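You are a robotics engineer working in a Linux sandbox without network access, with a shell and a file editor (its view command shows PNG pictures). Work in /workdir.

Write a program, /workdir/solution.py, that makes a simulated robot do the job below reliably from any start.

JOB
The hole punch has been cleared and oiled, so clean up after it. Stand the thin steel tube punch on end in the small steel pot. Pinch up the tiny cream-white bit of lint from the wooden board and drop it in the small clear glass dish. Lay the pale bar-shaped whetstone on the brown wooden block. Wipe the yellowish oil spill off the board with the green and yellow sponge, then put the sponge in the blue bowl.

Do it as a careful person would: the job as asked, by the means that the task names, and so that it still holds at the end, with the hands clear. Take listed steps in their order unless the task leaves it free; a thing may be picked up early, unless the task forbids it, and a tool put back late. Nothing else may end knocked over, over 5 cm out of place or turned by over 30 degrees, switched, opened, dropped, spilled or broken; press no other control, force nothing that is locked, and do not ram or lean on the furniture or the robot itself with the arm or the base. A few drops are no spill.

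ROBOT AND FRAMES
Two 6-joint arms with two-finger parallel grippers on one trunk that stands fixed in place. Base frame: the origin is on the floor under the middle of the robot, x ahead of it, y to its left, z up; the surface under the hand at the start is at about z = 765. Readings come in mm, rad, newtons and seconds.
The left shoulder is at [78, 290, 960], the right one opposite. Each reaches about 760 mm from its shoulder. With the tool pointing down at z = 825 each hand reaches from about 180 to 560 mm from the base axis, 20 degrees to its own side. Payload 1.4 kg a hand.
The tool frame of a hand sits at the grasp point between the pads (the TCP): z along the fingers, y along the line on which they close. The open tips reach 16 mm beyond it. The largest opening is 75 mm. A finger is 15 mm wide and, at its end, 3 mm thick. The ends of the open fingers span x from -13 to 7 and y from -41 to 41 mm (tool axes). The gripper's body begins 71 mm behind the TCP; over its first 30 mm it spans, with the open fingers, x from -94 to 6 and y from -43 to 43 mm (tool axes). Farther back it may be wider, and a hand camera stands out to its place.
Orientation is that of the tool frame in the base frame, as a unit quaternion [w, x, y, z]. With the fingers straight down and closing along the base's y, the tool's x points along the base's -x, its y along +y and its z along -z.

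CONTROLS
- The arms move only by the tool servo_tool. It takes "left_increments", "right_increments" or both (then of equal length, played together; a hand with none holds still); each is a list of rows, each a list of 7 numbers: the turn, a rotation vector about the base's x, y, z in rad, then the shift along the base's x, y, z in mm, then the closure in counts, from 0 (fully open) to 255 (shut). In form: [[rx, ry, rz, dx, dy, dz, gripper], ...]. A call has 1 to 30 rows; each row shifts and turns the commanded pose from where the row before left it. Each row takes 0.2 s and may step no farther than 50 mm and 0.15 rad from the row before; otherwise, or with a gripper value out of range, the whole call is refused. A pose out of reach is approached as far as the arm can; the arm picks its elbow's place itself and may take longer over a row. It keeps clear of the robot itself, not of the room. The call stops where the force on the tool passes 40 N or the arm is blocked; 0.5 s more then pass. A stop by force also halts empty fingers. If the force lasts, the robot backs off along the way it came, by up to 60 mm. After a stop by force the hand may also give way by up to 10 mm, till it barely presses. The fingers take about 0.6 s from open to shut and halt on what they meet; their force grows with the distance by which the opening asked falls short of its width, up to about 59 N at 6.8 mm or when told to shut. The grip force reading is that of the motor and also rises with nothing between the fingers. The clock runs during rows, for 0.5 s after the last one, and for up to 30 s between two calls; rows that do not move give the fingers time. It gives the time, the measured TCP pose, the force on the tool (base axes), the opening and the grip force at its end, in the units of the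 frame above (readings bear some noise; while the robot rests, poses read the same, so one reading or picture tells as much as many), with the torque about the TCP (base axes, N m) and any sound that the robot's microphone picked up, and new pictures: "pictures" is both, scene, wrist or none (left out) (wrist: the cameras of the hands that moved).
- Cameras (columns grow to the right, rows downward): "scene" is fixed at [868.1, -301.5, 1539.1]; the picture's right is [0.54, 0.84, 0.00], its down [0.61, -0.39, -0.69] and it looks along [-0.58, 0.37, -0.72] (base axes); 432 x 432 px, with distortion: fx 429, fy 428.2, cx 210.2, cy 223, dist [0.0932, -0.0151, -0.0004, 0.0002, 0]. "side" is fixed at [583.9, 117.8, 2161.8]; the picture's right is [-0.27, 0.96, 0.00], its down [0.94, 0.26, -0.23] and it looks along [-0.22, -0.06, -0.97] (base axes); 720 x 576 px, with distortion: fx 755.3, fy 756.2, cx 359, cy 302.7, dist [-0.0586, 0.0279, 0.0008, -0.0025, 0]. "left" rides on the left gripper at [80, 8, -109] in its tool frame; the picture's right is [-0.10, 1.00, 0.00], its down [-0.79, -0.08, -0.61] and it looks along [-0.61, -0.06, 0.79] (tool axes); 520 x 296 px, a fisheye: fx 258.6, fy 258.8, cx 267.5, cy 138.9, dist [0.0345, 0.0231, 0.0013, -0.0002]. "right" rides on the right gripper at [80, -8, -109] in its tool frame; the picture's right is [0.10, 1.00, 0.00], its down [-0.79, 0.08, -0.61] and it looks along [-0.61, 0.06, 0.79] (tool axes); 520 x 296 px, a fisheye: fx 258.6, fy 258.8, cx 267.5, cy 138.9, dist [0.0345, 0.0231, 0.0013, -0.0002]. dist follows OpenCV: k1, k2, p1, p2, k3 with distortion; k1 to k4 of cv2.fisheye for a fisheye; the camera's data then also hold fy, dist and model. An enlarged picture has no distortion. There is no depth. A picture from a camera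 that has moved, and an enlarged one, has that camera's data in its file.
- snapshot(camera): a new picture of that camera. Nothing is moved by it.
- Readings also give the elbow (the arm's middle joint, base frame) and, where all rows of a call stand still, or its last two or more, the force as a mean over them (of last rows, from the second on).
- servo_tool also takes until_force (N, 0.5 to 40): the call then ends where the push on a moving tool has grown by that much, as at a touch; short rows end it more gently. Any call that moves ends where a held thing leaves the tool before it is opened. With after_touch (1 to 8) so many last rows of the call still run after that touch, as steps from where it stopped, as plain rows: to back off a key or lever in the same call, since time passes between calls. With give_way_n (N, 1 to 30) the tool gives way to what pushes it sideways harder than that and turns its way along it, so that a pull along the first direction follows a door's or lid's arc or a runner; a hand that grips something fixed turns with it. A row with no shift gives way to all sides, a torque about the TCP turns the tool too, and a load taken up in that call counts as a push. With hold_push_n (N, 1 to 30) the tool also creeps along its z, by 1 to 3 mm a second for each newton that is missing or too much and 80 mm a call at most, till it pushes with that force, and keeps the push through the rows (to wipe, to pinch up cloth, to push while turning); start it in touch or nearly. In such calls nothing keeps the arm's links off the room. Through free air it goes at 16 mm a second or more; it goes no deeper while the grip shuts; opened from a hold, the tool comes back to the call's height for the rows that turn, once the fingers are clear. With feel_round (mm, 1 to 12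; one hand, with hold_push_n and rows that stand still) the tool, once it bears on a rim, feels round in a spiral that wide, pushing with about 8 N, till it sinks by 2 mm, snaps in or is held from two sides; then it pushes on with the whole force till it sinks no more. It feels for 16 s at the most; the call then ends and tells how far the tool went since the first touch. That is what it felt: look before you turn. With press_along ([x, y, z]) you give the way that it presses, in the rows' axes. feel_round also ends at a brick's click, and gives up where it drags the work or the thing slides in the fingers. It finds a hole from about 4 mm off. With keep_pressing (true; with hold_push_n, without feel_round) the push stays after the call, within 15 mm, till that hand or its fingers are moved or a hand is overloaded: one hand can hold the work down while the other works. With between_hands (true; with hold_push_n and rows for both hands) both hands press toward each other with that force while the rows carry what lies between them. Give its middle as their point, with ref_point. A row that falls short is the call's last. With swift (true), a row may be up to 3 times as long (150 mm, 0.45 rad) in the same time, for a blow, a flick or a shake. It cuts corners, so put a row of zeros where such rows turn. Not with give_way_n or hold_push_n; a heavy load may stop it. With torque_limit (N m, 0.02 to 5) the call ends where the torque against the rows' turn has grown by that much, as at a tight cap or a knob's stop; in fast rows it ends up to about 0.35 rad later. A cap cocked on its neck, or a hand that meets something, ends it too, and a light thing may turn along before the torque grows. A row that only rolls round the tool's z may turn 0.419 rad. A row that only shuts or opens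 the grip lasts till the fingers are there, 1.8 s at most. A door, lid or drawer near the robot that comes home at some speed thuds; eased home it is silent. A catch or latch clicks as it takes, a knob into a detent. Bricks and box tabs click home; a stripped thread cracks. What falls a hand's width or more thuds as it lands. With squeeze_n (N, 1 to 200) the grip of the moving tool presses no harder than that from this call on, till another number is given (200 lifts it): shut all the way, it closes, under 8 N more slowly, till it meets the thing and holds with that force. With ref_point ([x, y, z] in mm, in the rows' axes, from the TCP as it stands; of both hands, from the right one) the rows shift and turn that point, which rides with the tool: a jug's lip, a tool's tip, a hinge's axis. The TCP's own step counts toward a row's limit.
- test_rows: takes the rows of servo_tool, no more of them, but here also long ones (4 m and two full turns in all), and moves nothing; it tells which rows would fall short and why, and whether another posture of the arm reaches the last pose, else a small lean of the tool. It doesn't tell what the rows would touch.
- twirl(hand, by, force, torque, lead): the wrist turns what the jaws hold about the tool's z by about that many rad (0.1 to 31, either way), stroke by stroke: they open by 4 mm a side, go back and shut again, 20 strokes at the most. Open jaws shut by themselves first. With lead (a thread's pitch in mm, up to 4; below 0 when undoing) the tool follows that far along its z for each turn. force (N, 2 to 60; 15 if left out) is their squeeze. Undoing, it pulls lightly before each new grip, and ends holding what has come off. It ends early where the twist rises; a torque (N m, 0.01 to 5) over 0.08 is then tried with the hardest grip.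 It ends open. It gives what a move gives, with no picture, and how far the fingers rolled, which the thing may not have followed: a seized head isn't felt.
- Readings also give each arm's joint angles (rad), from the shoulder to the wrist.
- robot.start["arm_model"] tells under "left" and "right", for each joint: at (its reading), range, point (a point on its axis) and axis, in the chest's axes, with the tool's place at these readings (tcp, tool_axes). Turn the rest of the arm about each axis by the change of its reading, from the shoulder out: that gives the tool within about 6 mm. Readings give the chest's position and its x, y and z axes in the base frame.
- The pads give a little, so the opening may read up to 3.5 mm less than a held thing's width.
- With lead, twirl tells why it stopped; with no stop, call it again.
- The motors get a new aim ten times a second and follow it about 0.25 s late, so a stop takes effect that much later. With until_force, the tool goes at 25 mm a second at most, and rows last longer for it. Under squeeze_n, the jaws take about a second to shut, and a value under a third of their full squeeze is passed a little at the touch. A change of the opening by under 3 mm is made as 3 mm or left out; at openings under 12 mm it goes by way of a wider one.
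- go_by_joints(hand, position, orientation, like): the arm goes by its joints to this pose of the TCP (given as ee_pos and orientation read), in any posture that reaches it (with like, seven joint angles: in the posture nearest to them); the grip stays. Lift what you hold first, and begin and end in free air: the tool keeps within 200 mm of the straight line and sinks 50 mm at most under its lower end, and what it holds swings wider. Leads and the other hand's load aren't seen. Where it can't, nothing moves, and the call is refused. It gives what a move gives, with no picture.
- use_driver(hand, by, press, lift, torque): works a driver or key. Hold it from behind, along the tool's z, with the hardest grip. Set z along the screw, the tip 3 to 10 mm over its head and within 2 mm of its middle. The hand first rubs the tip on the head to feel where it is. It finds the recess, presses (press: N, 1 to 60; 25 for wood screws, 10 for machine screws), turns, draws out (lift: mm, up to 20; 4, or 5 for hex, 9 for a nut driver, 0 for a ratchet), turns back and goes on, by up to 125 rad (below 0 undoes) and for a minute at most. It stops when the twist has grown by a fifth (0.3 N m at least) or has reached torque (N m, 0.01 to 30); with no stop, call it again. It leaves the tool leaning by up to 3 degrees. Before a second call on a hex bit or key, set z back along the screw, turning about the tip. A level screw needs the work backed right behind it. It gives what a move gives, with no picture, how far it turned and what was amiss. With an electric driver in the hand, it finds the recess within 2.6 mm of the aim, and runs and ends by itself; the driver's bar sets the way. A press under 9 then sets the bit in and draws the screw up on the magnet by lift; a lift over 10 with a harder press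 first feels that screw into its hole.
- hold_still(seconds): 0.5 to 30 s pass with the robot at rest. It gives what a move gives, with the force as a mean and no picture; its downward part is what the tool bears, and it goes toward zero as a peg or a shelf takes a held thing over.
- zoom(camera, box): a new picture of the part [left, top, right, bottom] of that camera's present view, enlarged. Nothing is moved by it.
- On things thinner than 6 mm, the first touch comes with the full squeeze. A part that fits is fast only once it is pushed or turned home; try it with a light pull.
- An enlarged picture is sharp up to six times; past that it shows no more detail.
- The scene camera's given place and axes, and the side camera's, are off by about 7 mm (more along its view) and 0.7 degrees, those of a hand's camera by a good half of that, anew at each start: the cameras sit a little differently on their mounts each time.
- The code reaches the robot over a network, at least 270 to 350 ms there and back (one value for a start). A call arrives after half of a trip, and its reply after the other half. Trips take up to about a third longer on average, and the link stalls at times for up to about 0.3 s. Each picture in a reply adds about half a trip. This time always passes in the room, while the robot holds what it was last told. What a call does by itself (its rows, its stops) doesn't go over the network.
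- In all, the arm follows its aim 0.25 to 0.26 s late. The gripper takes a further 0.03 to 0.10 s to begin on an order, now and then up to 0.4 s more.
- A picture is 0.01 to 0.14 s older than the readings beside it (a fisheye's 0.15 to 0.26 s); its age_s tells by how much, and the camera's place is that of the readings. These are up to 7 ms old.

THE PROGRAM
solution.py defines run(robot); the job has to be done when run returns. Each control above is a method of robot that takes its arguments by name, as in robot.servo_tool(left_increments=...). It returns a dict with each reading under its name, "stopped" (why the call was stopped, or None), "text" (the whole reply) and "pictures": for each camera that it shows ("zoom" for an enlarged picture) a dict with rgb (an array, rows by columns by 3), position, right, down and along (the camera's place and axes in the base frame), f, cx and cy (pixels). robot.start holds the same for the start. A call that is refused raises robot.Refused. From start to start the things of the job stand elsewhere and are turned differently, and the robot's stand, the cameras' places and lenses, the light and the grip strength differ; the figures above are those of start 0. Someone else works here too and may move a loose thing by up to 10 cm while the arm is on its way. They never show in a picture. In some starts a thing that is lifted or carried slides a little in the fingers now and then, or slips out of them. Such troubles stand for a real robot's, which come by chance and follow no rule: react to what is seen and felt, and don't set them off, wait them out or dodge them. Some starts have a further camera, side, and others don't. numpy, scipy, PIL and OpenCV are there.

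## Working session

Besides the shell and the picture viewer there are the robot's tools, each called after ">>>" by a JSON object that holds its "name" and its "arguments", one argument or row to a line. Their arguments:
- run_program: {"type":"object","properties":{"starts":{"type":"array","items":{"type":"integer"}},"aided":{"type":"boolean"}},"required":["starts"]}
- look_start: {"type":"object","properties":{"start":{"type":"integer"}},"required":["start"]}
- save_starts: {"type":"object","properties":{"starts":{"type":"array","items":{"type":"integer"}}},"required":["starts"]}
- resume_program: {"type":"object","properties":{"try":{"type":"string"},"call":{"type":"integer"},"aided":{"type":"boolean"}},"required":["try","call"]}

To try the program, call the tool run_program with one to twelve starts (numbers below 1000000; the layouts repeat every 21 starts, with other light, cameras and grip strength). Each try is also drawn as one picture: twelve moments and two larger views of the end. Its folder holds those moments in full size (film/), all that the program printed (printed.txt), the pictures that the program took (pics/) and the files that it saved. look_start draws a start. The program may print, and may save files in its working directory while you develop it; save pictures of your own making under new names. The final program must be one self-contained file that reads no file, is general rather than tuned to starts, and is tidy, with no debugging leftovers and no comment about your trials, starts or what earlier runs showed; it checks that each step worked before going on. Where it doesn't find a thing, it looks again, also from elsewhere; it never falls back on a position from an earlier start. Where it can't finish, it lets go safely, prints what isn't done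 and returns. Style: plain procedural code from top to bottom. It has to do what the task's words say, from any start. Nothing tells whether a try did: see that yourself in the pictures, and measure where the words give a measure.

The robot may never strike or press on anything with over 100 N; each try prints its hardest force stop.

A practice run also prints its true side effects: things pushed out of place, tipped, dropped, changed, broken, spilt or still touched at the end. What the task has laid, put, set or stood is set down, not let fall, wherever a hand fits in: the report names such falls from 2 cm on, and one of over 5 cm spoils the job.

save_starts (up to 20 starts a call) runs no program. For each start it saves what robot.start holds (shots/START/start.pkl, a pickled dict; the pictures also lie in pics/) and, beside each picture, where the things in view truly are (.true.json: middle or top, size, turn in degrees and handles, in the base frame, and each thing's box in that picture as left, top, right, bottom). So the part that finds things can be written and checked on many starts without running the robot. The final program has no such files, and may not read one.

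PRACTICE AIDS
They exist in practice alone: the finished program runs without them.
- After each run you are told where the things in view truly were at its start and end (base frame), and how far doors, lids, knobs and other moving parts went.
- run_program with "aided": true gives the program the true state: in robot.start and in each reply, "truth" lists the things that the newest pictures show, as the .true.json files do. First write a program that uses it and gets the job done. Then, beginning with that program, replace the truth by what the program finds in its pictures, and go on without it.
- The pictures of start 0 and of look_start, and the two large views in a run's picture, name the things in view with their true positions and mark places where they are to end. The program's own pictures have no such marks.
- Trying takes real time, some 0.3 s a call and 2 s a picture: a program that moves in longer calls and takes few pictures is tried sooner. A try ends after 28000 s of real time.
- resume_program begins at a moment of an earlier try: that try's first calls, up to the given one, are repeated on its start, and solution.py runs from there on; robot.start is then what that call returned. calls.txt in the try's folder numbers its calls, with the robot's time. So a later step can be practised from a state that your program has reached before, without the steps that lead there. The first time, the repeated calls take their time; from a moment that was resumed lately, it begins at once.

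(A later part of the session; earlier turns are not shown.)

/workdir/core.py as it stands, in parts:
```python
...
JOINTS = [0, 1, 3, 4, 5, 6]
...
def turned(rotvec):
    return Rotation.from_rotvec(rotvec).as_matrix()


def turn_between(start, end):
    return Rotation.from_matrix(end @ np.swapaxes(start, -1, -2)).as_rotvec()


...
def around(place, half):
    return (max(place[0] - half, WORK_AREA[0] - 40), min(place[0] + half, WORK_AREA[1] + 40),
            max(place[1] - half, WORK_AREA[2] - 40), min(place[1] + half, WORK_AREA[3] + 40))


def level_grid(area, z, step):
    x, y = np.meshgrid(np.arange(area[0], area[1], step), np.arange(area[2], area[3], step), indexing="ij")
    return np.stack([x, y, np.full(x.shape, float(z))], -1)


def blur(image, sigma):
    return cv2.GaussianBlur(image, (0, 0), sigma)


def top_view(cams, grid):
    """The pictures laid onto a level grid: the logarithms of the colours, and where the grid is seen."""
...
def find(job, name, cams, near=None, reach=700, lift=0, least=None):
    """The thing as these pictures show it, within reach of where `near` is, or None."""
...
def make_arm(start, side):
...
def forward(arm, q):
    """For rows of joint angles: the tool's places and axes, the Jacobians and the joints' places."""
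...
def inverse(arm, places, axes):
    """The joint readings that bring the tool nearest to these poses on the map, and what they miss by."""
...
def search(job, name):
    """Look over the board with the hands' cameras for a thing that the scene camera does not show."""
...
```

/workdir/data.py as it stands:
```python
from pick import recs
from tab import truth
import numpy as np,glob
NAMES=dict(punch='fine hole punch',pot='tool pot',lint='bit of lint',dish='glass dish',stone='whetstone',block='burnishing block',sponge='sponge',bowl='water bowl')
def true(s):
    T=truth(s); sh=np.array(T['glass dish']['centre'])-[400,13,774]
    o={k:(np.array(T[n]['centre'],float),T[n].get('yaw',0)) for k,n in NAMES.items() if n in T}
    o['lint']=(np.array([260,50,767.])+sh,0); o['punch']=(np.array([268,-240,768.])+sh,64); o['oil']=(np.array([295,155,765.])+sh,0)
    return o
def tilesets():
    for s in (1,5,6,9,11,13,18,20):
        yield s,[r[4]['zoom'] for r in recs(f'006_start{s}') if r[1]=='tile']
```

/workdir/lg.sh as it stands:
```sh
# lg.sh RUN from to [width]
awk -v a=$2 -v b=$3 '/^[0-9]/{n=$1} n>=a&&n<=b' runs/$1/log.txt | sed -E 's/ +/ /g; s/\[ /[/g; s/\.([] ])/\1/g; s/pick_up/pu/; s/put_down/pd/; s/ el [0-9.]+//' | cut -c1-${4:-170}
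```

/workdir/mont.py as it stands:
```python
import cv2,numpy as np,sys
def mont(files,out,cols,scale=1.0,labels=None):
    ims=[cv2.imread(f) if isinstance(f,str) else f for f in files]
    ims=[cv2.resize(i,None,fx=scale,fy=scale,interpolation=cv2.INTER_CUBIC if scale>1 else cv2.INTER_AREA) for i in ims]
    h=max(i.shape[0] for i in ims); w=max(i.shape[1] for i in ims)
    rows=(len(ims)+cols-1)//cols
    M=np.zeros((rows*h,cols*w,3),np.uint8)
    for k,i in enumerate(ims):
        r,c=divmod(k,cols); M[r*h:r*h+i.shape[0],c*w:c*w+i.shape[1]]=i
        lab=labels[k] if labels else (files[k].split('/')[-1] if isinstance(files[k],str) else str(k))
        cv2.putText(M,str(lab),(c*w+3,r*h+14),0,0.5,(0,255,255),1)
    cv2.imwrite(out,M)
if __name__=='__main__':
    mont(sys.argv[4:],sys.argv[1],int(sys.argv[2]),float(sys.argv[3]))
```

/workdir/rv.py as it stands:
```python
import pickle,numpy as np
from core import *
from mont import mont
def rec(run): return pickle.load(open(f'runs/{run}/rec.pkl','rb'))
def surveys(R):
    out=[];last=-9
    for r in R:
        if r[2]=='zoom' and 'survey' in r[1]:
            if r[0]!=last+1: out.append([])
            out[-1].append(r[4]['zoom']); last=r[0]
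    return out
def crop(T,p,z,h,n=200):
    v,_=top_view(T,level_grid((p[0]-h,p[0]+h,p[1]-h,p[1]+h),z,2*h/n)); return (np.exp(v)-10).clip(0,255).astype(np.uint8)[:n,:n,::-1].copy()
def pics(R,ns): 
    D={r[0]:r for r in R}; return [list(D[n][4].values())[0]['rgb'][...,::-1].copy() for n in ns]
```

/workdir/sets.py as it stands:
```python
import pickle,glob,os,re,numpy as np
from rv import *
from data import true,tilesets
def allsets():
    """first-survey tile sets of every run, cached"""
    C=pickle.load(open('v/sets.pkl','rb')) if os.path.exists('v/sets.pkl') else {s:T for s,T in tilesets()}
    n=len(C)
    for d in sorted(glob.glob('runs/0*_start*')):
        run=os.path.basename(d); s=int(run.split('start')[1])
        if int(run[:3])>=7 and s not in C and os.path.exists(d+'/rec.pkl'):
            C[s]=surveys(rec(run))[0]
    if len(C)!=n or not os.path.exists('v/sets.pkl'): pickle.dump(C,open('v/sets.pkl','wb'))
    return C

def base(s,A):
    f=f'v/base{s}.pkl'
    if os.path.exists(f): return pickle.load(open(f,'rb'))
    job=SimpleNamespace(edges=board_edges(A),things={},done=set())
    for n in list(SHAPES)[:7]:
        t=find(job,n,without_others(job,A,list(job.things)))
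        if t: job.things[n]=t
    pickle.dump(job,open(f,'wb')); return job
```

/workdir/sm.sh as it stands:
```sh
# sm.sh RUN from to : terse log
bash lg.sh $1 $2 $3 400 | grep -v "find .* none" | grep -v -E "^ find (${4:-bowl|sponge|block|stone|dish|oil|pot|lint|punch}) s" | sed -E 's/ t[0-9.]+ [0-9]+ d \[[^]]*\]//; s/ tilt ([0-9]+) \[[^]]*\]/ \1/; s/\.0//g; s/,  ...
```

View /workdir/v/a.png

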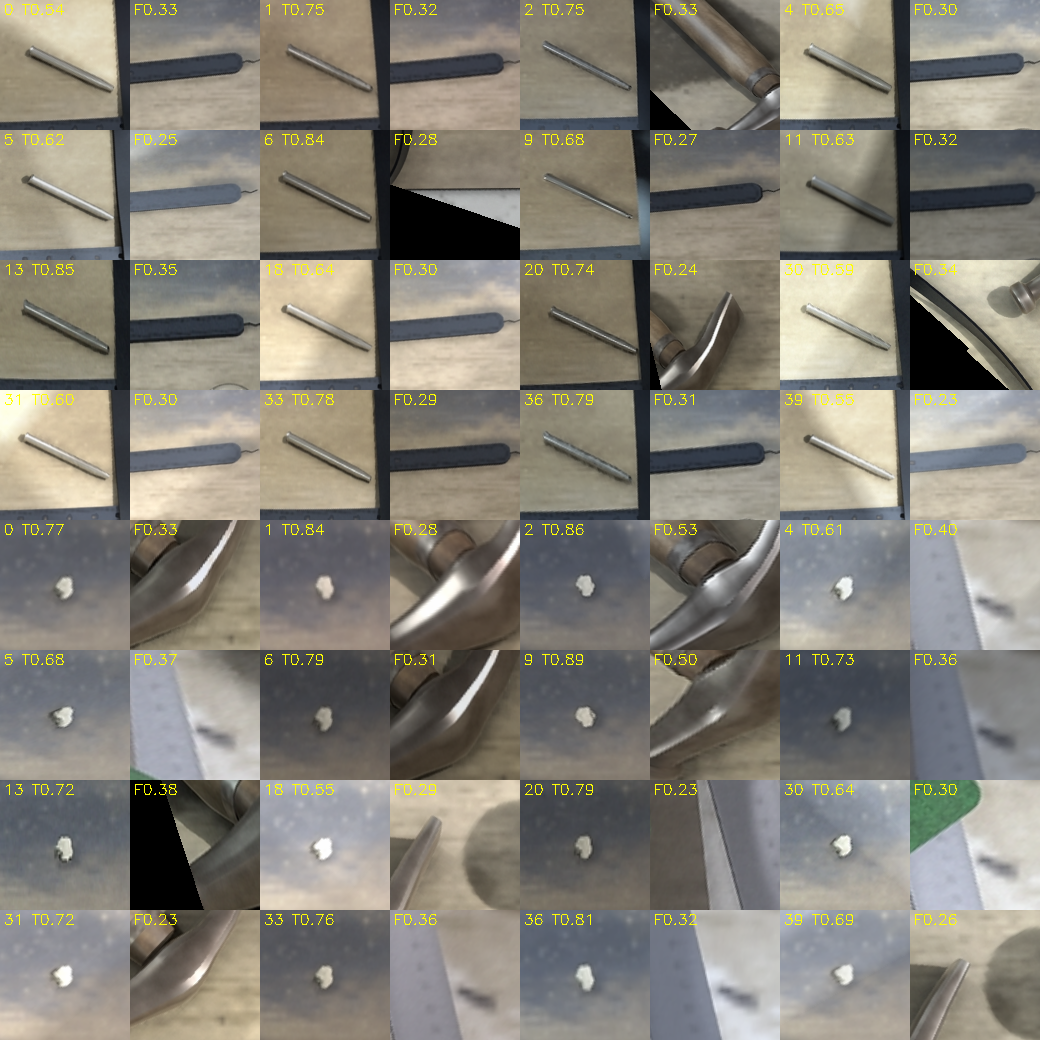

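```bash
cd /workdir; bash sm.sh 009_start33 30 52 | grep -v register | tail -22; grep -E "find lint s|is_in_place lint" runs/009_start3[36]/log.txt | cut -c6-; grep "TRUE.*lint" runs/009_start36/log.txt | cut -c1-70;  grep "TRUE.*lint" runs/009_start39/log.txt | cut -c1-60 | tail -4; bash sm.sh 009_start31 33 48 "bowl|sponge|block|stone|dish|oil|lint"| grep -v -E "register"
```

```text
30 pd/lower r p [602 -281 908] [1 57 1] F [0 1 3] w 4.9 
 TRUE 30 punch [614 -280 882] yaw 3 86 | to [603 -285 897] err [-0 0 1] 0.2
31 pd/lower r p [602 -281 871] [0 57 2] F [-1 -0 2] w 4.9 
 TRUE 31 punch [615 -279 845] yaw 0 86 | to [603 -285 861] err [0 1 -1] 0.4
32 pd r p [603 -281 835] [0 57 2] F [2 0 1] w 4.9 
 TRUE 32 punch [616 -280 810] yaw 0 86 | to [603 -285 825] err [0 -0 -0] 0.4
33 pd/let_go/grip r p [603 -281 836] [1 57 2] F [-1 0 2] w 17.9 
 TRUE 33 punch [622 -279 807] yaw 2 81
34 pd/let_go r p [567 -282 874] [1 57 2] F [5 -0 -2] w 17.9 | to [567 -286 871] err [1 1 -7] 0.3
35 survey/park/travel r p [207 -517 965] [-55 17 1] F [-1 5 -3] w 74.9 | to [209 -513 960] err [-2 -1 1] 0.3
 is_in_place punch True cpu 20
 choose_grasp right (45 0 0)
48 pu/travel r p [359 3 878] [45 3 1] F [-8 -8 -1] w 74.9 | to [364 -4 871] err [-0 -2 3] 0.7
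 find lint w [363.2 -4.2 768 ] 0 s0.78
50 pu r p [357 6 828] [45 1 2] F [-4 -4 0] w 74.9 | to [363 -4 821] err [2 -0 3] 0.5
 find lint w [362.5 -5 768 ] 0 s0.70
52 pu/lower r p [356 8 809] [45 2 2] F [-2 -3 1] w 27 | to [362 -5 803] err [1 1 1] 0.3
009_start33/log.txt:   find lint s [364.   -3.5 768. ] 0 s0.75
009_start33/log.txt:   find lint s [364.   -3.5 768. ] 0 s0.75
009_start33/log.txt:   find lint s none
009_start33/log.txt:   find lint s [516.2 -50.  776. ] 0 s0.53
009_start33/log.txt:   is_in_place lint True cpu 32
009_start36/log.txt:   find lint s [341.5  97.8 768. ] 0 s0.78
009_start36/log.txt:   find lint s [341.5  97.8 768. ] 0 s0.78
009_start36/log.txt:   find lint s none
009_start36/log.txt:   find lint s [490.  60. 776.] 0 s0.53
009_start36/log.txt:   is_in_place lint True cpu 24
   TRUE 5 lint [360.0, 100.0, 767.0] yaw -90.0 tilt 6 [764.0, 769.0]
   TRUE 46 lint [354.0, 104.0, 782.0] yaw -87.0 tilt 7 [780.0, 785.0] 
   TRUE 47 lint [361.0, 99.0, 801.0] yaw -86.0 tilt 6 [798.0, 803.0] |
   TRUE 48 lint [502.0, 58.0, 855.0] yaw -86.0 tilt 16 [851.0, 858.0] 
   TRUE 51 lint [504.0, 60.0, 842.0] yaw -86.0 tilt 17 [838.0, 845.0] 
   TRUE 52 lint [502.0, 62.0, 836.0] yaw -86.0 tilt 16 [832.0, 839.0] 
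   TRUE 53 lint [501.0, 62.0, 810.0] yaw -86.0 tilt 16 [807.0, 814.0] 
   TRUE 54 lint [502.0, 62.0, 784.0] yaw -86.0 tilt 16 [780.0, 787.0] 
   TRUE 55 lint [503.0, 61.0, 773.0] yaw -85.0 tilt 6 [770.0, 775.0]
   TRUE 61 lint [502.0, 11.0, 843.0] yaw -79.0 tilt 26 [839.
   TRUE 62 lint [502.0, 11.0, 813.0] yaw -79.0 tilt 26 [809.
   TRUE 63 lint [504.0, 12.0, 786.0] yaw -79.0 tilt 26 [782.
   TRUE 64 lint [505.0, 13.0, 773.0] yaw -83.0 tilt 6 [770.0
33 pd/let_go/grip r p [517 -264 823] [5 54 -0] F [0 0 3] w 17.5 
 TRUE 33 punch [533 -270 808] yaw -28 82
34 pd/let_go r p [481 -267 861] [5 54 -1] F [4 -1 -2] w 17.5 | to [477 -257 875] err [0 1 -7] 0.3
35 survey/park/travel r p [208 -516 957] [-55 13 -0] F [-4 5 -3] w 74.9 | to [209 -513 960] err [-3 1 -1] 0.6
 is_in_place punch False cpu 19
 find pot s [519 -253 815] 0 s0.88
 find punch s [404.2 -54.5 768 ] 96 s0.37
 find punch s [404.5 -54.2 768 ] 94 s0.38
47 search/travel l p [301 345 906] [11 5 0] F [-6 -0 -1] w 74.9 | to [301 365 915] err [-2 -1 -1] 0.9
```

```bash
cd /workdir; cat > d11.py <<'E'
from sets import *
import sys
def mouth(T,pot):
    return blur(top_view(T,level_grid(around(pot,45),pot[2],0.6))[0].mean(2),0.8)[:150,:150]
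def change(A,B,p,q):
    a,b=mouth(A,p),mouth(B,q)
    (dy,dx),_=cv2.phaseCorrelate(a.astype(float),b.astype(float),cv2.createHanningWindow(a.shape[::-1],cv2.CV_64F))
    b=mouth(B,q+0.6*np.array([dx,dy,0]))
    b=b-np.median(b-a)
    k=np.ones((3,3))
    d=np.maximum(b-cv2.dilate(a,k),cv2.erode(a,k)-b)
    r=np.hypot(*(np.mgrid[:150,:150]-75))*0.6
    return a,b,d,r,(round(dx,1),round(dy,1))
ims=[[],[],[]]
for run in sys.argv[1:]:
    S=surveys(rec(run)); A=S[0]; B=S[1][:len(A)]; s=int(run.split('start')[1]); job=base(s,A)
    p=job.things['pot']; q=find(job,'pot',B,p,30)
    a,b,d,r,sh=change(A,B,p.top,q.top)
    print(run,q.top-p.top,sh,[[int((d[r<R]>t).sum()*.36) for t in (0.1,0.15,0.25)] for R in (20,26,34)])
    for i,x in enumerate(((a-3)*100,(b-3)*100,d*600)): ims[i].append(x.clip(0,255).astype(np.uint8))
cv2.imwrite('v/a.png',np.vstack([np.hstack(i) for i in ims]))
E
python3 d11.py 008_start0 008_start4 009_start2 009_start39 009_start31 009_start30 009_start33 009_start36
```

```text
008_start0 [0. 0. 0.] (0.0, 0.0) [[69, 37, 20], [115, 71, 40], [115, 71, 40]]
008_start4 [0. 0. 0.] (0.1, 0.1) [[81, 63, 52], [174, 142, 114], [182, 146, 114]]
009_start2 [0. 0. 0.] (0.1, -0.1) [[66, 60, 30], [156, 136, 90], [180, 155, 97]]
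009_start39 [0. 0. 0.] (0.1, 0.0) [[196, 158, 93], [299, 249, 158], [311, 259, 167]]
009_start31 [2. 0. 0.] (-0.7, -0.0) [[25, 15, 9], [66, 45, 29], [69, 45, 29]]
009_start30 [0. 0. 0.] (-0.0, -0.0) [[1, 0, 0], [1, 0, 0], [1, 0, 0]]
009_start33 [0. 0. 0.] (0.1, -0.0) [[70, 65, 55], [90, 80, 63], [90, 80, 63]]
009_start36 [0. 0. 0.] (0.1, -0.0) [[225, 212, 192], [250, 230, 201], [250, 230, 201]]
```

View /workdir/v/a.png

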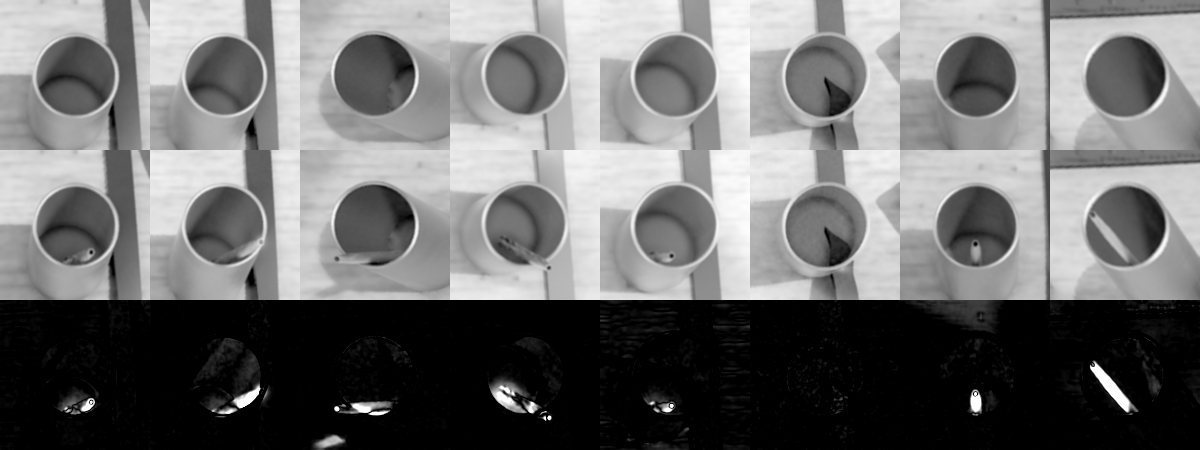

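```bash
cd /workdir; n=$(grep -n "choose_grasp" runs/009_start39/log.txt | sed -n 3p | cut -d: -f1); a=$(tail -n +$n runs/009_start39/log.txt | grep -m1 -oE "^[0-9]+"); bash sm.sh 009_start39 $((a-1)) $((a+100)) | grep -v -E "TRUE.*(sponge)" | cut -c1-150| head -95
```

```text
78 pu/travel l p [597 126 912] [8 59 -8] F [-9 5 0] w 74.9 | to [600 136 887] err [1 5 5] 0.8
 register [0.9 2.7 2.8] [-0.2 -0 -0.4]
84 pu l p [599 115 859] [7 59 -8] F [0 -0 2] w 74.9 | to [600 136 837] err [4 -3 4] 0.8
 register [2.9 -0.1 -0.6] [-0 -0 -0.2]
90 pu/lower l p [593 118 844] [6 59 -6] F [2 0 2] w 56.1 | to [600 136 827] err [-0 0 0] 0.4
91 pu/lower l p [593 118 828] [7 58 -6] F [-1 0 2] w 56.1 | to [600 136 811] err [-0 0 -1] 0.4
92 pu/lower l p [598 115 823] [8 60 -8] F [0 -0 3] w 56.1 | to [600 136 797] err [5 -3 8] 1.5
93 pu/lower l p [598 116 822] [8 60 -8] F [-3 1 4] w 55.8 | to [600 136 797] err [4 -3 6] 1.6
94 pu/grip l p [598 119 821] [8 60 -8] F [0 0 4] w 32.3 
 TRUE 94 stone [599 128 788] yaw -1 0
95 pu/lift l p [590 122 840] [7 58 -7] F [2 0 -8] w 32.3 
 TRUE 95 stone [589 129 802] yaw -1 2 | to [604 137 838] err [-7 2 -16] 1.3
96 pu/lift l p [594 120 852] [8 59 -7] F [4 -1 -8] w 32.3 
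 TRUE 96 stone [592 127 813] yaw -1 1 | to [604 137 838] err [-3 1 -4] 0.6
97 pd/travel/lift l p [595 119 904] [8 60 -8] F [0 1 -11] w 32.3 
 TRUE 97 stone [594 125 865] yaw -1 1 | to [601 138 885] err [1 -1 1] 0.4
98 pd/travel l p [634 -114 935] [-29 63 -3] F [-15 12 -7] w 32.3 
 TRUE 98 stone [628 -98 867] yaw -35 1 | to [642 -91 885] err [5 -4 28] 3.2
99 pd/travel l p [628 -112 874] [-30 59 -4] F [-13 10 -5] w 32.3 
 TRUE 99 stone [625 -100 831] yaw -36 3 | to [642 -91 861] err [-4 -1 -6] 1.7
 register FAIL
103 pd/lower l p [629 -111 858] [-30 59 -4] F [12 -9 -6] w 32.3 
 TRUE 103 stone [626 -100 812] yaw -36 2 | to [642 -91 853] err [-2 -0 -17] 1.1
104 pd/lower l p [628 -111 852] [-30 59 -4] F [2 -2 -1] w 32.3 ['STOP 1 (left hand): the arm was blocked']
 TRUE 104 stone [627 -99 810] yaw -36 1 | to [642 -91 837] err [-3 0 -5] 1.5
105 recover/travel/lift l p [616 -103 860] [-30 55 -3] F [-4 3 -8] w 32.3 
 TRUE 105 stone [614 -89 818] yaw -36 5 | to [639 -91 881] err [-11 8 -40] 3.9
106 recover/travel/lift l p [618 -102 892] [-30 55 -3] F [-5 3 -8] w 32.3 
 TRUE 106 stone [614 -89 848] yaw -36 5 | to [639 -91 881] err [-9 9 -9] 3.5
107 recover/travel/lift l p [624 -108 899] [-30 58 -4] F [-13 10 -6] w 32.3 
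 TRUE 107 stone [622 -95 851] yaw -36 1 | to [639 -91 881] err [-3 3 -3] 0.8
108 recover/travel l p [596 117 891] [9 59 -9] F [-2 0 -7] w 32.3 
 TRUE 108 stone [595 122 849] yaw -2 1 | to [604 137 881] err [-1 -2 -9] 1.1
109 recover/travel l p [600 119 870] [11 61 -10] F [-5 1 -3] w 32.3 
 TRUE 109 stone [600 122 829] yaw -1 4 | to [604 137 833] err [3 -1 18] 1.8
110 recover/lower l p [598 121 834] [8 60 -7] F [-3 1 -2] w 32.3 
 TRUE 110 stone [598 126 794] yaw -1 2 | to [604 137 818] err [1 2 -2] 0.7
111 recover/lower l p [599 119 832] [9 60 -8] F [-1 0 -2] w 32.3 
 TRUE 111 stone [600 125 791] yaw -1 2 | to [604 137 806] err [1 -1 6] 0.4
112 recover/lower l p [601 119 828] [8 61 -8] F [1 -1 0] w 32.3 
 TRUE 112 stone [601 124 789] yaw -2 1 | to [604 137 806] err [3 -1 4] 0.8
113 recover l p [600 118 823] [8 60 -8] F [-9 4 7] w 32.3 | to [607 136 811] err [-0 -1 -5] 0.3
114 recover/let_go/grip l p [599 118 818] [7 60 -7] F [-5 1 3] w 54.1 
 TRUE 114 bowl [570 240 793] yaw -177 0
115 recover/let_go l p [557 122 840] [5 57 -4] F [6 -2 -3] w 54.5 
 TRUE 115 bowl [568 246 793] yaw 176 0 | to [568 136 845] err [-5 4 -22] 3
 recover done
116 survey/park/travel/lift l p [551 125 873] [4 56 -4] F [-0 1 -5] w 74.9 | to [563 140 863] err [-5 4 -7] 1.2
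117 survey/park/travel l p [204 511 973] [58 20 -1] F [-1 -5 -4] w 74.9 | to [209 513 960] err [2 -4 7] 1.2
 is_in_place stone False cpu 43
 choose_grasp left (0 55 0)
129 pu/travel l p [593 116 908] [8 58 -8] F [-7 3 0] w 74.9 | to [604 128 887] err [-3 6 2] 0.5
 register [-2.6 0.6 1.4] [0.1 -0 0.2]
135 pu l p [604 106 860] [8 59 -8] F [-1 0 1] w 74.9 | to [604 128 837] err [5 -4 7] 0.7
 register [1.9 -0.1 -1.7] [0.2 0.4 0.2]
141 pu/lower l p [599 108 845] [7 59 -8] F [3 -1 1] w 56.1 | to [604 128 827] err [1 -2 -1] 0.1
142 pu/lower l p [598 109 830] [7 59 -7] F [-0 -0 3] w 56.1 | to [604 128 811] err [0 0 0] 0.2
143 pu/lower l p [597 109 814] [7 59 -7] F [-2 1 3] w 56.1 | to [604 128 797] err [-1 -1 -0] 0.2
144 pu/grip l p [598 112 815] [7 59 -7] F [-1 2 4] w 32.7 
 TRUE 144 stone [602 121 788] yaw -2 0
145 pu/lift l p [596 112 840] [7 59 -7] F [1 -0 -9] w 32.7 
 TRUE 145 stone [598 119 808] yaw -2 0 | to [604 130 832] err [-2 0 -11] 0.4
146 pu/lift l p [598 112 852] [7 60 -7] F [1 -1 -10] w 32.7 
 TRUE 146 stone [600 118 820] yaw -2 0 | to [604 130 832] err [-0 -1 1] 0.4
147 pd/travel l p [632 -112 900] [-28 62 -5] F [-18 13 -7] w 32.7 
 TRUE 147 stone [632 -99 849] yaw -35 2 | to [639 -89 855] err [5 -3 24] 2.3
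 TRUE 148 stone [633 -100 851] yaw -35 2
 register [-5.6 -0.2 -10 ] [1.2 0.7 -0.2]
 TRUE 149 stone [634 -100 853] yaw -35 2
151 pd/lower l p [633 -111 880] [-29 61 -5] F [-18 12 -6] w 32.7 
 TRUE 151 stone [634 -102 841] yaw -36 2 | to [639 -89 847] err [-0 -2 3] 0.4
152 pd/lower l p [634 -112 864] [-29 61 -6] F [11 -7 -4] w 32.7 
 TRUE 152 stone [634 -103 823] yaw -36 2 | to [639 -89 833] err [-0 -2 -0] 0.5
153 pd l p [630 -111 847] [-29 60 -5] F [2 -2 -0] w 32.7 ['STOP 2 (left hand): the arm was blocked']
 TRUE 153 stone [632 -100 809] yaw -36 0 | to [639 -89 819] err [-4 -1 -2] 1.5
154 recover/travel/lift l p [626 -107 851] [-29 58 -5] F [6 -5 -5] w 32.7 
 TRUE 154 stone [626 -97 812] yaw -36 2 | to [635 -90 847] err [-5 3 -26] 1.6
155 recover/travel/lift l p [620 -103 855] [-29 56 -4] F [-0 0 -7] w 32.7 
 TRUE 155 stone [620 -92 815] yaw -36 4 | to [635 -90 847] err [-10 8 -21] 3.6
156 recover/travel/lift l p [616 -101 852] [-30 54 -4] F [3 -3 -0] w 32.7 ['STOP 2 (left hand): the arm was blocked']
 TRUE 156 stone [617 -90 816] yaw -36 4 | to [635 -90 847] err [-14 10 -24] 5.2
157 recover/let_go/grip l p [616 -101 848] [-30 54 -4] F [1 -2 -1] w 54.5 
 TRUE 157 stone [616 -89 809] yaw -36 0
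158 recover/let_go l p [566 -66 826] [-31 44 -3] F [9 -7 -1] w 54.5 | to [592 -61 869] err [-25 17 -68] 11.3
 recover done
159 survey/park/travel/lift l p [564 -65 840] [-31 43 -3] F [-3 2 -2] w 74.6 | to [568 -44 822] err [-2 2 -6] 0.7
160 survey/park/travel l p [212 519 983] [58 22 -1] F [-2 -4 -4] w 74.6 | to [209 513 960] err [4 -2 12] 1.6
 is_in_place stone True cpu 58
 choose_grasp left (0 10 0)
172 pu/travel l p [328 261 892] [-86 12 5] F [-4 2 -1] w 74.6 | to [322 270 882] err [2 2 2] 0.5
 register [6 0.2 2 ] [-0.9 -1.3 1.3]
175 pu l p [324 256 841] [-88 11 4] F [2 1 2] w 74.6 | to [322 270 832] err [3 -2 3] 0.4
 register [1.9 -0.5 -0.9] [-0.2 -0.2 -0.1]
178 pu/lower l p [319 258 828] [-88 11 4] F [1 2 3] w 74.6 | to [322 270 822] err [-1 -1 -0] 0.2
```

```bash
cd /workdir; cat > jq.py <<'E'
import sys
from rv import *
np.set_printoptions(suppress=True,linewidth=200,precision=2)
R=rec(sys.argv[1]); a,b=int(sys.argv[2]),int(sys.argv[3])
for r in R:
    if r[2]=='servo_tool' and a<=r[0]<=b:
        h='left' if 'left_increments' in r[5] else 'right'; rows=np.array(r[5][h+'_increments'])
        x=[l[:200] for l in r[3]['text'].split('\n') if not l.startswith(('left_', 'right_', 'chest', 't:', 'left joints', 'right joints', 'stops so'))]
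        print(r[0],r[1].split('/')[-1],h[0],len(rows),rows[:,3:6].sum(0).round().astype(int),np.degrees(rows[:,:3].sum(0)).round(1),np.round(r[3][h+'_ee_pos']).astype(int),np.array(r[3][h+'_joint angles'])[[0,1,3,4,5,6]],np.round(r[3][h+'_torque'],1),'STOP' if r[3]['stopped'] else '')
if len(sys.argv)>4: print(np.array(R[0][3]['arm_model']['left']['range']))
E
python3 jq.py 009_start39 97 107 x; python3 jq.py 009_start39 146 159; grep -n -B0 "blocked" runs/009_start30/log.txt | cut -c1-60; grep choose_grasp runs/009_start30/log.txt
```

```text
97 lift l 3 [-3  1 51] [-0.  -0.1  0. ] [595 119 904] [ 0.4   0.57  1.72 -0.16  1.9   0.28] [-0.1 -0.2 -0.1] 
98 travel l 14 [  29 -235   20] [  4.6  -4.  -34.3] [ 634 -114  935] [0.63 1.15 0.6  0.28 1.62 0.05] [-0.1 -0.2  0.1] 
99 travel l 4 [  1   0 -55] [ 1.5  3.1 -0.6] [ 628 -112  874] [0.63 1.21 0.67 0.24 1.59 0.05] [-0.  -0.1  0. ] 
103 lower l 1 [4 2 0] [-1.1 -1.3  0.7] [ 629 -111  858] [0.63 1.22 0.72 0.16 1.59 0.05] [ 0.1 -0.   0. ] 
104 lower l 1 [2 0 1] [-0.9 -0.8  0.4] [ 628 -111  852] [0.63 1.23 0.73 0.16 1.59 0.06] [-0.2 -0.1 -0. ] STOP
105 lift l 3 [-5  3 50] [-0. -0. -0.] [ 616 -103  860] [0.63 1.19 0.72 0.28 1.59 0.06] [-0.3 -0.3 -0. ] 
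106 lift l 3 [ 7 -5 45] [-2.6 -3.6  0.1] [ 618 -102  892] [0.62 1.17 0.64 0.37 1.59 0.06] [-0.1 -0.1  0. ] 
107 lift l 1 [ 7 -8 14] [-2.5 -3.2 -0.1] [ 624 -108  899] [0.63 1.17 0.65 0.31 1.59 0.06] [-0.  -0.1  0. ] 
[[-2.58  3.02]
 [-1.54  2.06]
 [ 0.    0.  ]
 [ 0.03  3.05]
 [-1.54  1.54]
 [ 0.03  3.11]
 [-2.06  2.06]]
146 lift l 1 [ 1  0 12] [-0.2 -0.2  0.3] [598 112 852] [ 0.41  0.7   1.75 -0.31  1.91  0.28] [-0.1 -0.1  0. ] 
147 travel l 13 [  23 -226   44] [  4.4  -3.6 -34.1] [ 632 -112  900] [0.63 1.16 0.71 0.19 1.6  0.06] [-0.2 -0.2  0. ] 
151 lower l 3 [  3   2 -23] [ 0.4  1.  -0.4] [ 633 -111  880] [0.62 1.19 0.71 0.18 1.59 0.06] [-0.1 -0.2  0.1] 
152 lower l 2 [  2   1 -17] [-0.3  0.2  0. ] [ 634 -112  864] [0.62 1.21 0.73 0.13 1.58 0.06] [0.  0.1 0. ] 
153 put_down l 2 [  1   1 -14] [-0.2  0.   0.5] [ 630 -111  847] [0.62 1.23 0.76 0.12 1.58 0.06] [0.3 0.3 0. ] STOP
154 lift l 2 [-3  2 30] [-0. -0.  0.] [ 626 -107  851] [0.62 1.21 0.76 0.16 1.58 0.06] [-0.2 -0.3 -0.1] 
155 lift l 2 [ 2 -1 28] [-1.1 -1.4  0. ] [ 620 -103  855] [0.62 1.19 0.75 0.22 1.58 0.06] [-0.2 -0.3 -0.1] 
156 lift l 2 [ 7 -6 27] [-2.4 -3.2 -0.2] [ 616 -101  852] [0.62 1.19 0.74 0.26 1.58 0.06] [-0.1 -0.2  0. ] STOP
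157 grip l 3 [0 0 0] [0. 0. 0.] [ 616 -101  848] [0.62 1.19 0.76 0.24 1.58 0.06] [0. 0. 0.] 
158 let_go l 5 [-51  36 -24] [ 6.7  9.2 -0. ] [566 -66 826] [0.62 1.04 1.03 0.32 1.58 0.06] [0. 0. 0.] 
159 lift l 1 [ 0  0 20] [0. 0. 0.] [564 -65 840] [0.62 1.01 1.01 0.37 1.58 0.06] [-0.1 -0.   0. ] 
324:227 pick_up/lift r t403.2 9 d [ 21.  14. 102.] p [578.  
--
328:229 recover/travel/lift r t406.5 2 d [ 2.  4. 28.] p [56
--
367:262 pick_up/lift r t455.7 2 d [-0.  1. 15.] p [550.  65.
--
421:304 pick_up/lift r t520.4 9 d [22. 15. 93.] p [553.  68.
   choose_grasp right (45, 0, 0)
   choose_grasp right (-15, 30, 0)
   choose_grasp right (-15, 30, 0)
   choose_grasp right (-15, 30, 0)
   choose_grasp right (0, 55, 0)
   choose_grasp right (0, 45, 0)
   choose_grasp right (0, 45, 0)
   choose_grasp right (0, 40, 0)
   choose_grasp left (0, 10, 0)
```

```bash
cd /workdir; cat > cmd.py <<'E'
import sys
from rv import *
np.set_printoptions(suppress=True,linewidth=200,precision=2)
def Q(q): return Rotation.from_quat(np.roll(q,-1)).as_matrix()
def trace(run):
    R=rec(run); S=R[0][3]; arms={h:make_arm(S,h) for h in ('left','right')}
    for a in arms.values(): a.limits[2,0]=0.24
    C={h:[np.array(S[h+'_ee_pos']),Q(S[h+'_orientation'])] for h in arms}
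    for r in R:
        if r[2]!='servo_tool': continue
        h='left' if 'left_increments' in r[5] else 'right'; rows=np.array(r[5][h+'_increments']); d=r[3]
        import re
        m=re.search(r'row (\d+)',d['stopped'] or '')
        for row in rows[:int(m[1])] if m else rows: C[h]=[C[h][0]+row[3:6],turned(row[:3])@C[h][1]]
        p=np.array(d[h+'_ee_pos']); O=Q(d[h+'_orientation']); q=np.array(d[h+'_joint angles'])[JOINTS]
        fp,fo,_,_=forward(arms[h],q[None])
        qc,miss=inverse(arms[h],(C[h][0]-p+fp[0])[None],(C[h][1]@O.T@fo[0])[None])
        yield r,h,C[h][0]-p,np.degrees(np.linalg.norm(turn_between(O,C[h][1]))),qc[0]-q,miss[0],q
        if d['stopped'] and 'measured' in d['stopped']: C[h]=[p,O]
if __name__=='__main__':
    for r,h,off,ang,dq,miss,q in trace(sys.argv[1]):
        if any(int(a)<=r[0]<=int(b) for a,b in zip(sys.argv[2::2],sys.argv[3::2])):
            print(r[0],r[1].split('/')[-1][:6],h[0],off.round().astype(int),int(np.linalg.norm(off)),round(ang),dq,round(miss),'el',q[2].round(2),np.round(r[3][h+'_contact_force']).astype(int),'STOP' if r[3]['stopped'] else '')
E
python3 cmd.py 009_start39 94 106 144 156; echo; python3 cmd.py 009_start30 226 229 260 262 303 304 ; echo; python3 cmd.py 008_start4 108 120;  bash sm.sh 009_start30 226 228 | cut -c1-150
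```

```text
94 grip l [-11  -2 -21] 23 3 [ 0.01  0.03  0.01  0.02 -0.01  0.01] 0 el 1.79 [0 0 4] 
95 lift l [ 22 -13  55] 60 9 [ 0.01 -0.05 -0.03 -0.08  0.01  0.01] 0 el 1.8 [ 2  0 -8] 
96 lift l [ 24 -13  61] 66 10 [ 0.01 -0.05 -0.04 -0.08  0.01  0.  ] 0 el 1.78 [ 4 -1 -8] 
97 lift l [ 20 -11  60] 64 10 [ 0.01 -0.05 -0.04 -0.07  0.02  0.  ] 0 el 1.72 [  0   1 -11] 
98 travel l [ 10 -12  50] 52 8 [ 0.   -0.01 -0.06 -0.06 -0.01 -0.  ] 0 el 0.6 [-15  12  -7] 
99 travel l [ 17 -15  55] 59 9 [ 0.   -0.02 -0.07 -0.08 -0.    0.  ] 0 el 0.67 [-13  10  -5] 
103 lower l [ 19 -14  72] 75 10 [-0.   -0.04 -0.06 -0.07  0.    0.01] 0 el 0.72 [12 -9 -6] 
104 lower l [ 22 -13  78] 82 12 [-0.   -0.06 -0.03 -0.11  0.01  0.01] 0 el 0.73 [ 2 -2 -1] STOP
105 lift l [ 7 -5 41] 42 4 [-0.   -0.05 -0.02 -0.    0.   -0.  ] 0 el 0.72 [-4  3 -8] 
106 lift l [ 12 -11  55] 57 8 [ 0.   -0.06 -0.   -0.08  0.    0.  ] 0 el 0.64 [-5  3 -8] 
144 grip l [ -5  -3 -12] 12 2 [ 0.    0.02 -0.    0.01 -0.01  0.  ] 0 el 1.76 [-1  2  4] 
145 lift l [ 23 -12  57] 62 9 [ 0.   -0.06 -0.03 -0.07  0.01  0.  ] 0 el 1.76 [ 1  0 -9] 
146 lift l [ 22 -11  57] 62 9 [ 0.   -0.05 -0.04 -0.06  0.01  0.01] 0 el 1.75 [  1  -1 -10] 
147 travel l [ 12 -13  53] 55 8 [ 0.01 -0.02 -0.05 -0.07 -0.   -0.01] 0 el 0.71 [-18  13  -7] 
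151 lower l [ 13 -13  49] 52 8 [ 0.   -0.02 -0.04 -0.08 -0.01 -0.  ] 0 el 0.71 [-18  12  -6] 
152 lower l [ 15 -11  49] 52 8 [-0.   -0.03 -0.02 -0.09 -0.    0.  ] 0 el 0.74 [11 -7 -4] 
153 put_do l [ 20 -10  52] 56 10 [-0.   -0.03 -0.01 -0.12 -0.    0.01] 0 el 0.76 [ 2 -2  0] STOP
154 lift l [ 2 -2 26] 25 2 [ 0.   -0.04 -0.01  0.02  0.    0.  ] 0 el 0.76 [ 6 -5 -5] 
155 lift l [ 9 -7 50] 51 5 [ 0.   -0.05 -0.03 -0.01 -0.    0.  ] 0 el 0.75 [ 0  0 -7] 
156 lift l [ 19 -14  80] 83 11 [ 0.   -0.07 -0.03 -0.08 -0.    0.  ] 0 el 0.74 [ 3 -3  0] STOP

226 grip r [-2 -2 -8] 8 1 [ 0.    0.01 -0.    0.01  0.    0.  ] 0 el 1.06 [0 2 1] 
227 lift r [29 18 92] 98 14 [ 0.   -0.08 -0.05 -0.11  0.04 -0.  ] 0 el 1.06 [ 1  1 -2] STOP
228 lift r [ 2  3 26] 26 2 [ 0.   -0.04 -0.01  0.02  0.    0.  ] 0 el 1.06 [-4 -4 -6] 
229 lift r [15 10 57] 60 7 [ 0.   -0.07 -0.02 -0.03  0.02 -0.  ] 0 el 1.06 [ 0  1 -3] STOP
260 grip r [ -7  -4 -19] 20 3 [ 0.    0.02  0.    0.02 -0.    0.01] 0 el 1.14 [-1  0  2] 
261 lift r [16 12 54] 57 8 [ 0.   -0.06 -0.03 -0.05  0.01  0.01] 0 el 1.12 [ 8  7 -9] 
262 lift r [28 20 80] 86 13 [ 0.   -0.09 -0.03 -0.11  0.02  0.  ] 0 el 1.1 [ 1  2 -4] STOP
303 grip r [-13  -9 -35] 38 6 [-0.    0.05 -0.02  0.07 -0.02 -0.  ] 0 el 1.13 [1 2 2] 
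304 lift r [18 10 57] 60 8 [-0.   -0.07 -0.03 -0.03  0.02  0.  ] 0 el 1.12 [ 1  2 -2] STOP

108 grip l [-2 -2 -6] 6 1 [ 0.    0.01  0.01 -0.01 -0.01  0.01] 0 el 1.75 [0 2 2] 
109 pick_u l [26 -9 61] 66 10 [ 0.   -0.06 -0.03 -0.08  0.01  0.  ] 0 el 1.75 [ 0  0 -9] 
110 settle l [24 -9 60] 64 10 [ 0.   -0.06 -0.03 -0.08  0.01  0.  ] 0 el 1.74 [  0   1 -10] 
111 travel l [ 16 -11  60] 62 10 [ 0.   -0.04 -0.02 -0.1  -0.01 -0.01] 0 el 0.65 [-16  11  -6] 
115 settle l [ 17 -11  49] 53 9 [-0.   -0.04 -0.   -0.11 -0.   -0.  ] 0 el 0.65 [-3  2 -3] 
116 settle l [ 18 -11  53] 56 9 [-0.   -0.04 -0.01 -0.11 -0.   -0.  ] 0 el 0.67 [ 8 -4 -6] 
117 settle l [ 18 -11  51] 55 9 [-0.   -0.04 -0.01 -0.11 -0.    0.  ] 0 el 0.7 [10 -6 -5] 
118 put_do l [ 18 -10  46] 50 8 [-0.   -0.03 -0.01 -0.1  -0.    0.01] 0 el 0.71 [ 0  1 -2] 
119 put_do l [ -7   5 -27] 28 3 [-0.    0.03  0.01  0.01 -0.    0.  ] 0 el 0.66 [-14   9   3] 
120 grip l [ -6   4 -24] 24 2 [-0.    0.03  0.01  0.01  0.    0.  ] 0 el 0.66 [-3  0  2] 
226 pu/grip r p [589 93 819] [-8 58 13] F [0 2 1] w 32.8 
227 pu/lift r p [578 87 820] [-4 55 9] F [1 1 -2] w 32.5 ['STOP 9 (right hand): the arm was blocked']
 TRUE 227 stone [587 71 788] yaw 2 1 | to [594 79 829] err [-12 -6 -32] 3.8
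228 recover/travel/lift r p [574 82 824] [-2 54 7] F [-4 -4 -6] w 32.6 
 TRUE 228 stone [582 67 790] yaw 2 2 | to [581 74 827] err [-4 -5 -25] 1.8
```

```bash
cd /workdir; bash sm.sh 009_start30 260 263 | cut -c1-130; bash sm.sh 009_start30 303 305 | cut -c1-130; cat > cm2.py <<'E'
from cmd import *
E
rm cm2.py; mv cmd.py cmdtrace.py; python3 - <<'E'
from cmdtrace import *
import glob,os
out=[]
for d in sorted(glob.glob('runs/00[89]_start*')):
    run=os.path.basename(d); last={}
    for r,h,off,ang,dq,miss,q in trace(run):
        p=np.array(r[3][h+'_ee_pos']); t=r[3]['t']
        if h in last and (np.linalg.norm(off)>48 or r[3]['stopped']) and 'held' not in (r[3]['stopped'] or ''):
            rows=np.array(r[5][h+'_increments'])
            out.append(f"{run[4:]} {r[0]} {r[1].split('/')[-1][:5]} n{len(rows)} cmd{np.linalg.norm(rows[:,3:6].sum(0)):.0f} mv{np.linalg.norm(p-last[h][0]):.0f} lag{last[h][1]:.0f}>{np.linalg.norm(off):.0f} {'STOP' if r[3]['stopped'] else ''}")
        last[h]=(p,0 if r[3]['stopped'] else np.linalg.norm(off))
print(' | '.join(o.replace('start','') for o in out if 'STOP' in o or int(o.split('mv')[1].split()[0])<12))
E
```

```text
260 pu/grip r p [564 73 819] [-3 50 10] F [-1 -0 2] w 32.6 
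 TRUE 260 stone [571 57 788] yaw 4 0
261 pu/lift r p [562 71 839] [-3 49 10] F [8 7 -9] w 32.6 
 TRUE 261 stone [568 55 802] yaw 3 1 | to [568 58 831] err [-1 -2 -14] 0.5
262 pu/lift r p [550 65 829] [0 45 6] F [1 2 -4] w 32.6 ['STOP 2 (right hand): the arm was blocked']
 TRUE 262 stone [555 47 797] yaw 4 5 | to [568 58 831] err [-13 -9 -23] 5
263 recover/travel/lift r p [546 61 833] [2 44 4] F [-1 -1 -9] w 32.6 
 TRUE 263 stone [550 43 799] yaw 4 7 | to [554 49 838] err [-5 -4 -25] 1.8
303 pu/grip r p [563 73 818] [-2 49 10] F [1 2 2] w 32.6 
 TRUE 303 stone [572 57 788] yaw 4 0
304 pu/lift r p [553 68 820] [0 46 7] F [1 2 -2] w 32.6 ['STOP 9 (right hand): the arm was blocked']
 TRUE 304 stone [561 52 788] yaw 5 1 | to [566 58 831] err [-10 -6 -32] 3.5
305 recover/travel/lift r p [548 63 824] [1 45 5] F [2 2 -8] w 32.6 
 TRUE 305 stone [555 47 791] yaw 5 3 | to [556 52 829] err [-5 -5 -24] 1.8
4 117 settl n2 cmd11 mv10 lag56>56  | 4 118 put_d n2 cmd15 mv10 lag56>50  | 2 127 lower n2 cmd16 mv4 lag62>50  | 30 227 lift n9 cmd105 mv13 lag9>98 STOP | 30 229 lift n2 cmd29 mv12 lag26>60 STOP | 30 262 lift n2 cmd15 mv17 lag58>87 STOP | 30 271 recov n9 cmd66 mv6 lag4>61  | 30 304 lift n9 cmd97 mv11 lag38>61 STOP | 31 117 lower n2 cmd14 mv7 lag70>63  | 31 118 lower n1 cmd7 mv1 lag63>57  | 33 103 lower n2 cmd13 mv2 lag65>52  | 36 77 lift n1 cmd9 mv10 lag65>63  | 39 104 lower n1 cmd2 mv6 lag75>83 STOP | 39 107 lift n1 cmd17 mv11 lag57>64  | 39 153 put_d n2 cmd14 mv18 lag52>57 STOP | 39 155 lift n2 cmd28 mv8 lag26>51  | 39 156 lift n2 cmd28 mv5 lag51>83 STOP
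```

```bash
cd /workdir; cat > solution.py <<'E'
import numpy as np
def run(robot):
    S={'p':np.array(robot.start['left_ee_pos'])}
    S['c']=S['p']+[22,-11,57]
    def go(tag,d,n,**k):
        r=robot.servo_tool(left_increments=[[0,0,0,*(np.array(d,float)/n).tolist(),255]]*n,**k)
        p=np.array(r['left_ee_pos']); S['c']=S['c']+d
        print(tag,d,n,'mv',(p-S['p']).round().astype(int),'z',round(p[2]),'lag',round(np.linalg.norm(S['c']-p)),'t',r['t'],(r['stopped'] or '')[:50])
        S['p']=p
        if r['stopped']:
            S['c']=p.copy()
            if tag!='re':
                r=robot.servo_tool(left_increments=[[-0.02,-0.052,0,8,-4,32,255]]*3); p=np.array(r['left_ee_pos']); S['c']=S['c']+[24,-12,96]; S['p']=p
                print('  relift',round(p[2]),(r['stopped'] or '')[:50])
    go('up',[0,0,40],3)
    go('zero',[0,0,0],5)
    go('tiny',[0,0,2],1)
    go('tiny',[2,0,0],1)
    go('slow',[0,0,10],10)
    go('down',[0,0,-25],3)
    go('up',[0,0,10],2)
    go('up',[0,0,10],2)
    go('up',[0,0,10],2)
    go('out',[8,-4,0],2)
    go('out',[8,-4,0],2)
    go('in',[-8,4,0],2)
    go('in',[-8,4,0],2)
    go('side',[0,-5,0],1)
    go('side',[0,5,0],1)
    go('down',[0,0,-25],3)
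    go('up',[0,0,18],9)
    go('up',[0,0,4],1)
    go('down',[0,0,-20],3)
    go('down',[0,0,-15],2)
    go('down',[0,0,-15],2)
    go('down',[0,0,-10],2)
    go('down',[0,0,-10],2)
    go('down',[0,0,-10],2)
E
```

```text
(no output)
```

>>> {"name": "resume_program", "arguments": {
  "try": "009_start39",
  "call": 146
}}

```text
start 39: the program ran to its end; ended at 254 s after 24 calls; force stops 0; side effects: whetstone is still touched; sponge was laid on the spill, not wiped over it; picture: runs/010_start39/film.png
truly, at the start (base frame, mm): fine hole punch middle [368.0, -240.0, 768.0], turned 64.0 degrees; tool pot middle [511.0, -217.0, 790.0], turned -17.0 degrees; glass dish middle [500.0, 13.0, 774.0], turned -90.0 degrees; whetstone middle [599.0, 130.0, 788.0], turned 0.0 degrees; burnishing block middle [636.0, -95.0, 776.0], turned -9.0 degrees; sponge middle [326.0, 261.0, 781.0]; water bowl middle [570.0, 236.0, 793.0], turned -178.0 degrees
truly, at the end (base frame, mm): fine hole punch middle [528.0, -215.0, 807.0], turned 8.0 degrees; tool pot middle [511.0, -217.0, 790.0], turned -17.0 degrees; glass dish middle [500.0, 13.0, 774.0], turned -90.0 degrees; whetstone middle [607.0, 112.0, 814.0], turned -2.0 degrees; burnishing block middle [636.0, -95.0, 776.0], turned -9.0 degrees; sponge middle [326.0, 261.0, 781.0]; water bowl middle [568.0, 246.0, 793.0], turned 176.0 degrees; short skewer middle [750.0, 50.0, 766.0], turned -90.0 degrees; leather scrap middle [740.0, 210.0, 766.0], turned -90.0 degrees; oily skewer middle [720.0, -50.0, 766.0], turned -90.0 degrees; lighter middle [720.0, 300.0, 770.0], turned -90.0 degrees; stitched belt middle [415.0, -470.0, 775.0], its own corners [[394.0, 16.0, 766.0], [350.0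, -966.0, 770.0], [466.0, -743.0, 779.0], [429.0, -316.0, 766.0]], 100% lying open; leather strap middle [895.0, 149.0, 762.0], its own corners [[786.0, 542.0, 765.0], [925.0, -256.0, 761.0], [947.0, 34.0, 761.0], [881.0, 339.0, 761.0]], 100% lying open; leather strap middle [908.0, 108.0, 764.0], its own corners [[839.0, 105.0, 770.0], [835.0, 59.0, 772.0], [927.0, -333.0, 766.0], [998.0, 544.0, 766.0]], 100% lying open; leather offcut middle [882.0, 264.0, 764.0], its own corners [[923.0, 308.0, 768.0], [835.0, 226.0, 762.0], [840.0, 221.0, 761.0], [927.0, 303.0, 769.0]], 100% lying open; leather strap middle [900.0, -8.0, 769.0], its own corners [[833.0, 351.0, 793.0], [943.0, -436.0, 761.0], [962.0, -104.0, 767.0], [948.0, -38.0, 769.0]], 100% lying open
up [0, 0, 40] 3 mv [ 4 -1 40] z 891 lag 61 t 222.1 
zero [0, 0, 0] 5 mv [0 0 0] z 892 lag 61 t 224.0 
tiny [0, 0, 2] 1 mv [0 0 0] z 892 lag 63 t 225.0 
tiny [2, 0, 0] 1 mv [ 2 -1  3] z 894 lag 60 t 226.0 
slow [0, 0, 10] 10 mv [0 0 8] z 902 lag 62 t 228.9 
down [0, 0, -25] 3 mv [ 2 -1 -2] z 900 lag 40 t 230.3 
up [0, 0, 10] 2 mv [-2  1 -1] z 899 lag 51 t 231.6 
up [0, 0, 10] 2 mv [-1  0  1] z 900 lag 60 t 232.8 
up [0, 0, 10] 2 mv [1 0 6] z 906 lag 63 t 234.0 
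out [8, -4, 0] 2 mv [10 -5 18] z 924 lag 46 t 235.3 
out [8, -4, 0] 2 mv [ 7 -3  0] z 924 lag 47 t 236.5 
in [-8, 4, 0] 2 mv [ -7   2 -13] z 911 lag 58 t 237.8 
in [-8, 4, 0] 2 mv [-8  4 -1] z 910 lag 59 t 239.0 
side [0, -5, 0] 1 mv [-1 -3  0] z 909 lag 60 t 240.0 
side [0, 5, 0] 1 mv [1 2 1] z 910 lag 58 t 241.1 
down [0, 0, -25] 3 mv [ 0  0 -7] z 904 lag 41 t 242.6 
up [0, 0, 18] 9 mv [-2  0  0] z 904 lag 59 t 245.2 
up [0, 0, 4] 1 mv [0 0 1] z 905 lag 61 t 246.2 
down [0, 0, -20] 3 mv [ 2 -1 -1] z 904 lag 43 t 247.7 
down [0, 0, -15] 2 mv [  0   2 -12] z 892 lag 41 t 248.9 
down [0, 0, -15] 2 mv [ -1   0 -15] z 876 lag 42 t 250.2 
down [0, 0, -10] 2 mv [ 0  0 -9] z 868 lag 40 t 251.4 
down [0, 0, -10] 2 mv [  0   0 -11] z 857 lag 41 t 252.7 
down [0, 0, -10] 2 mv [  0   0 -10] z 847 lag 41 t 253.9
```

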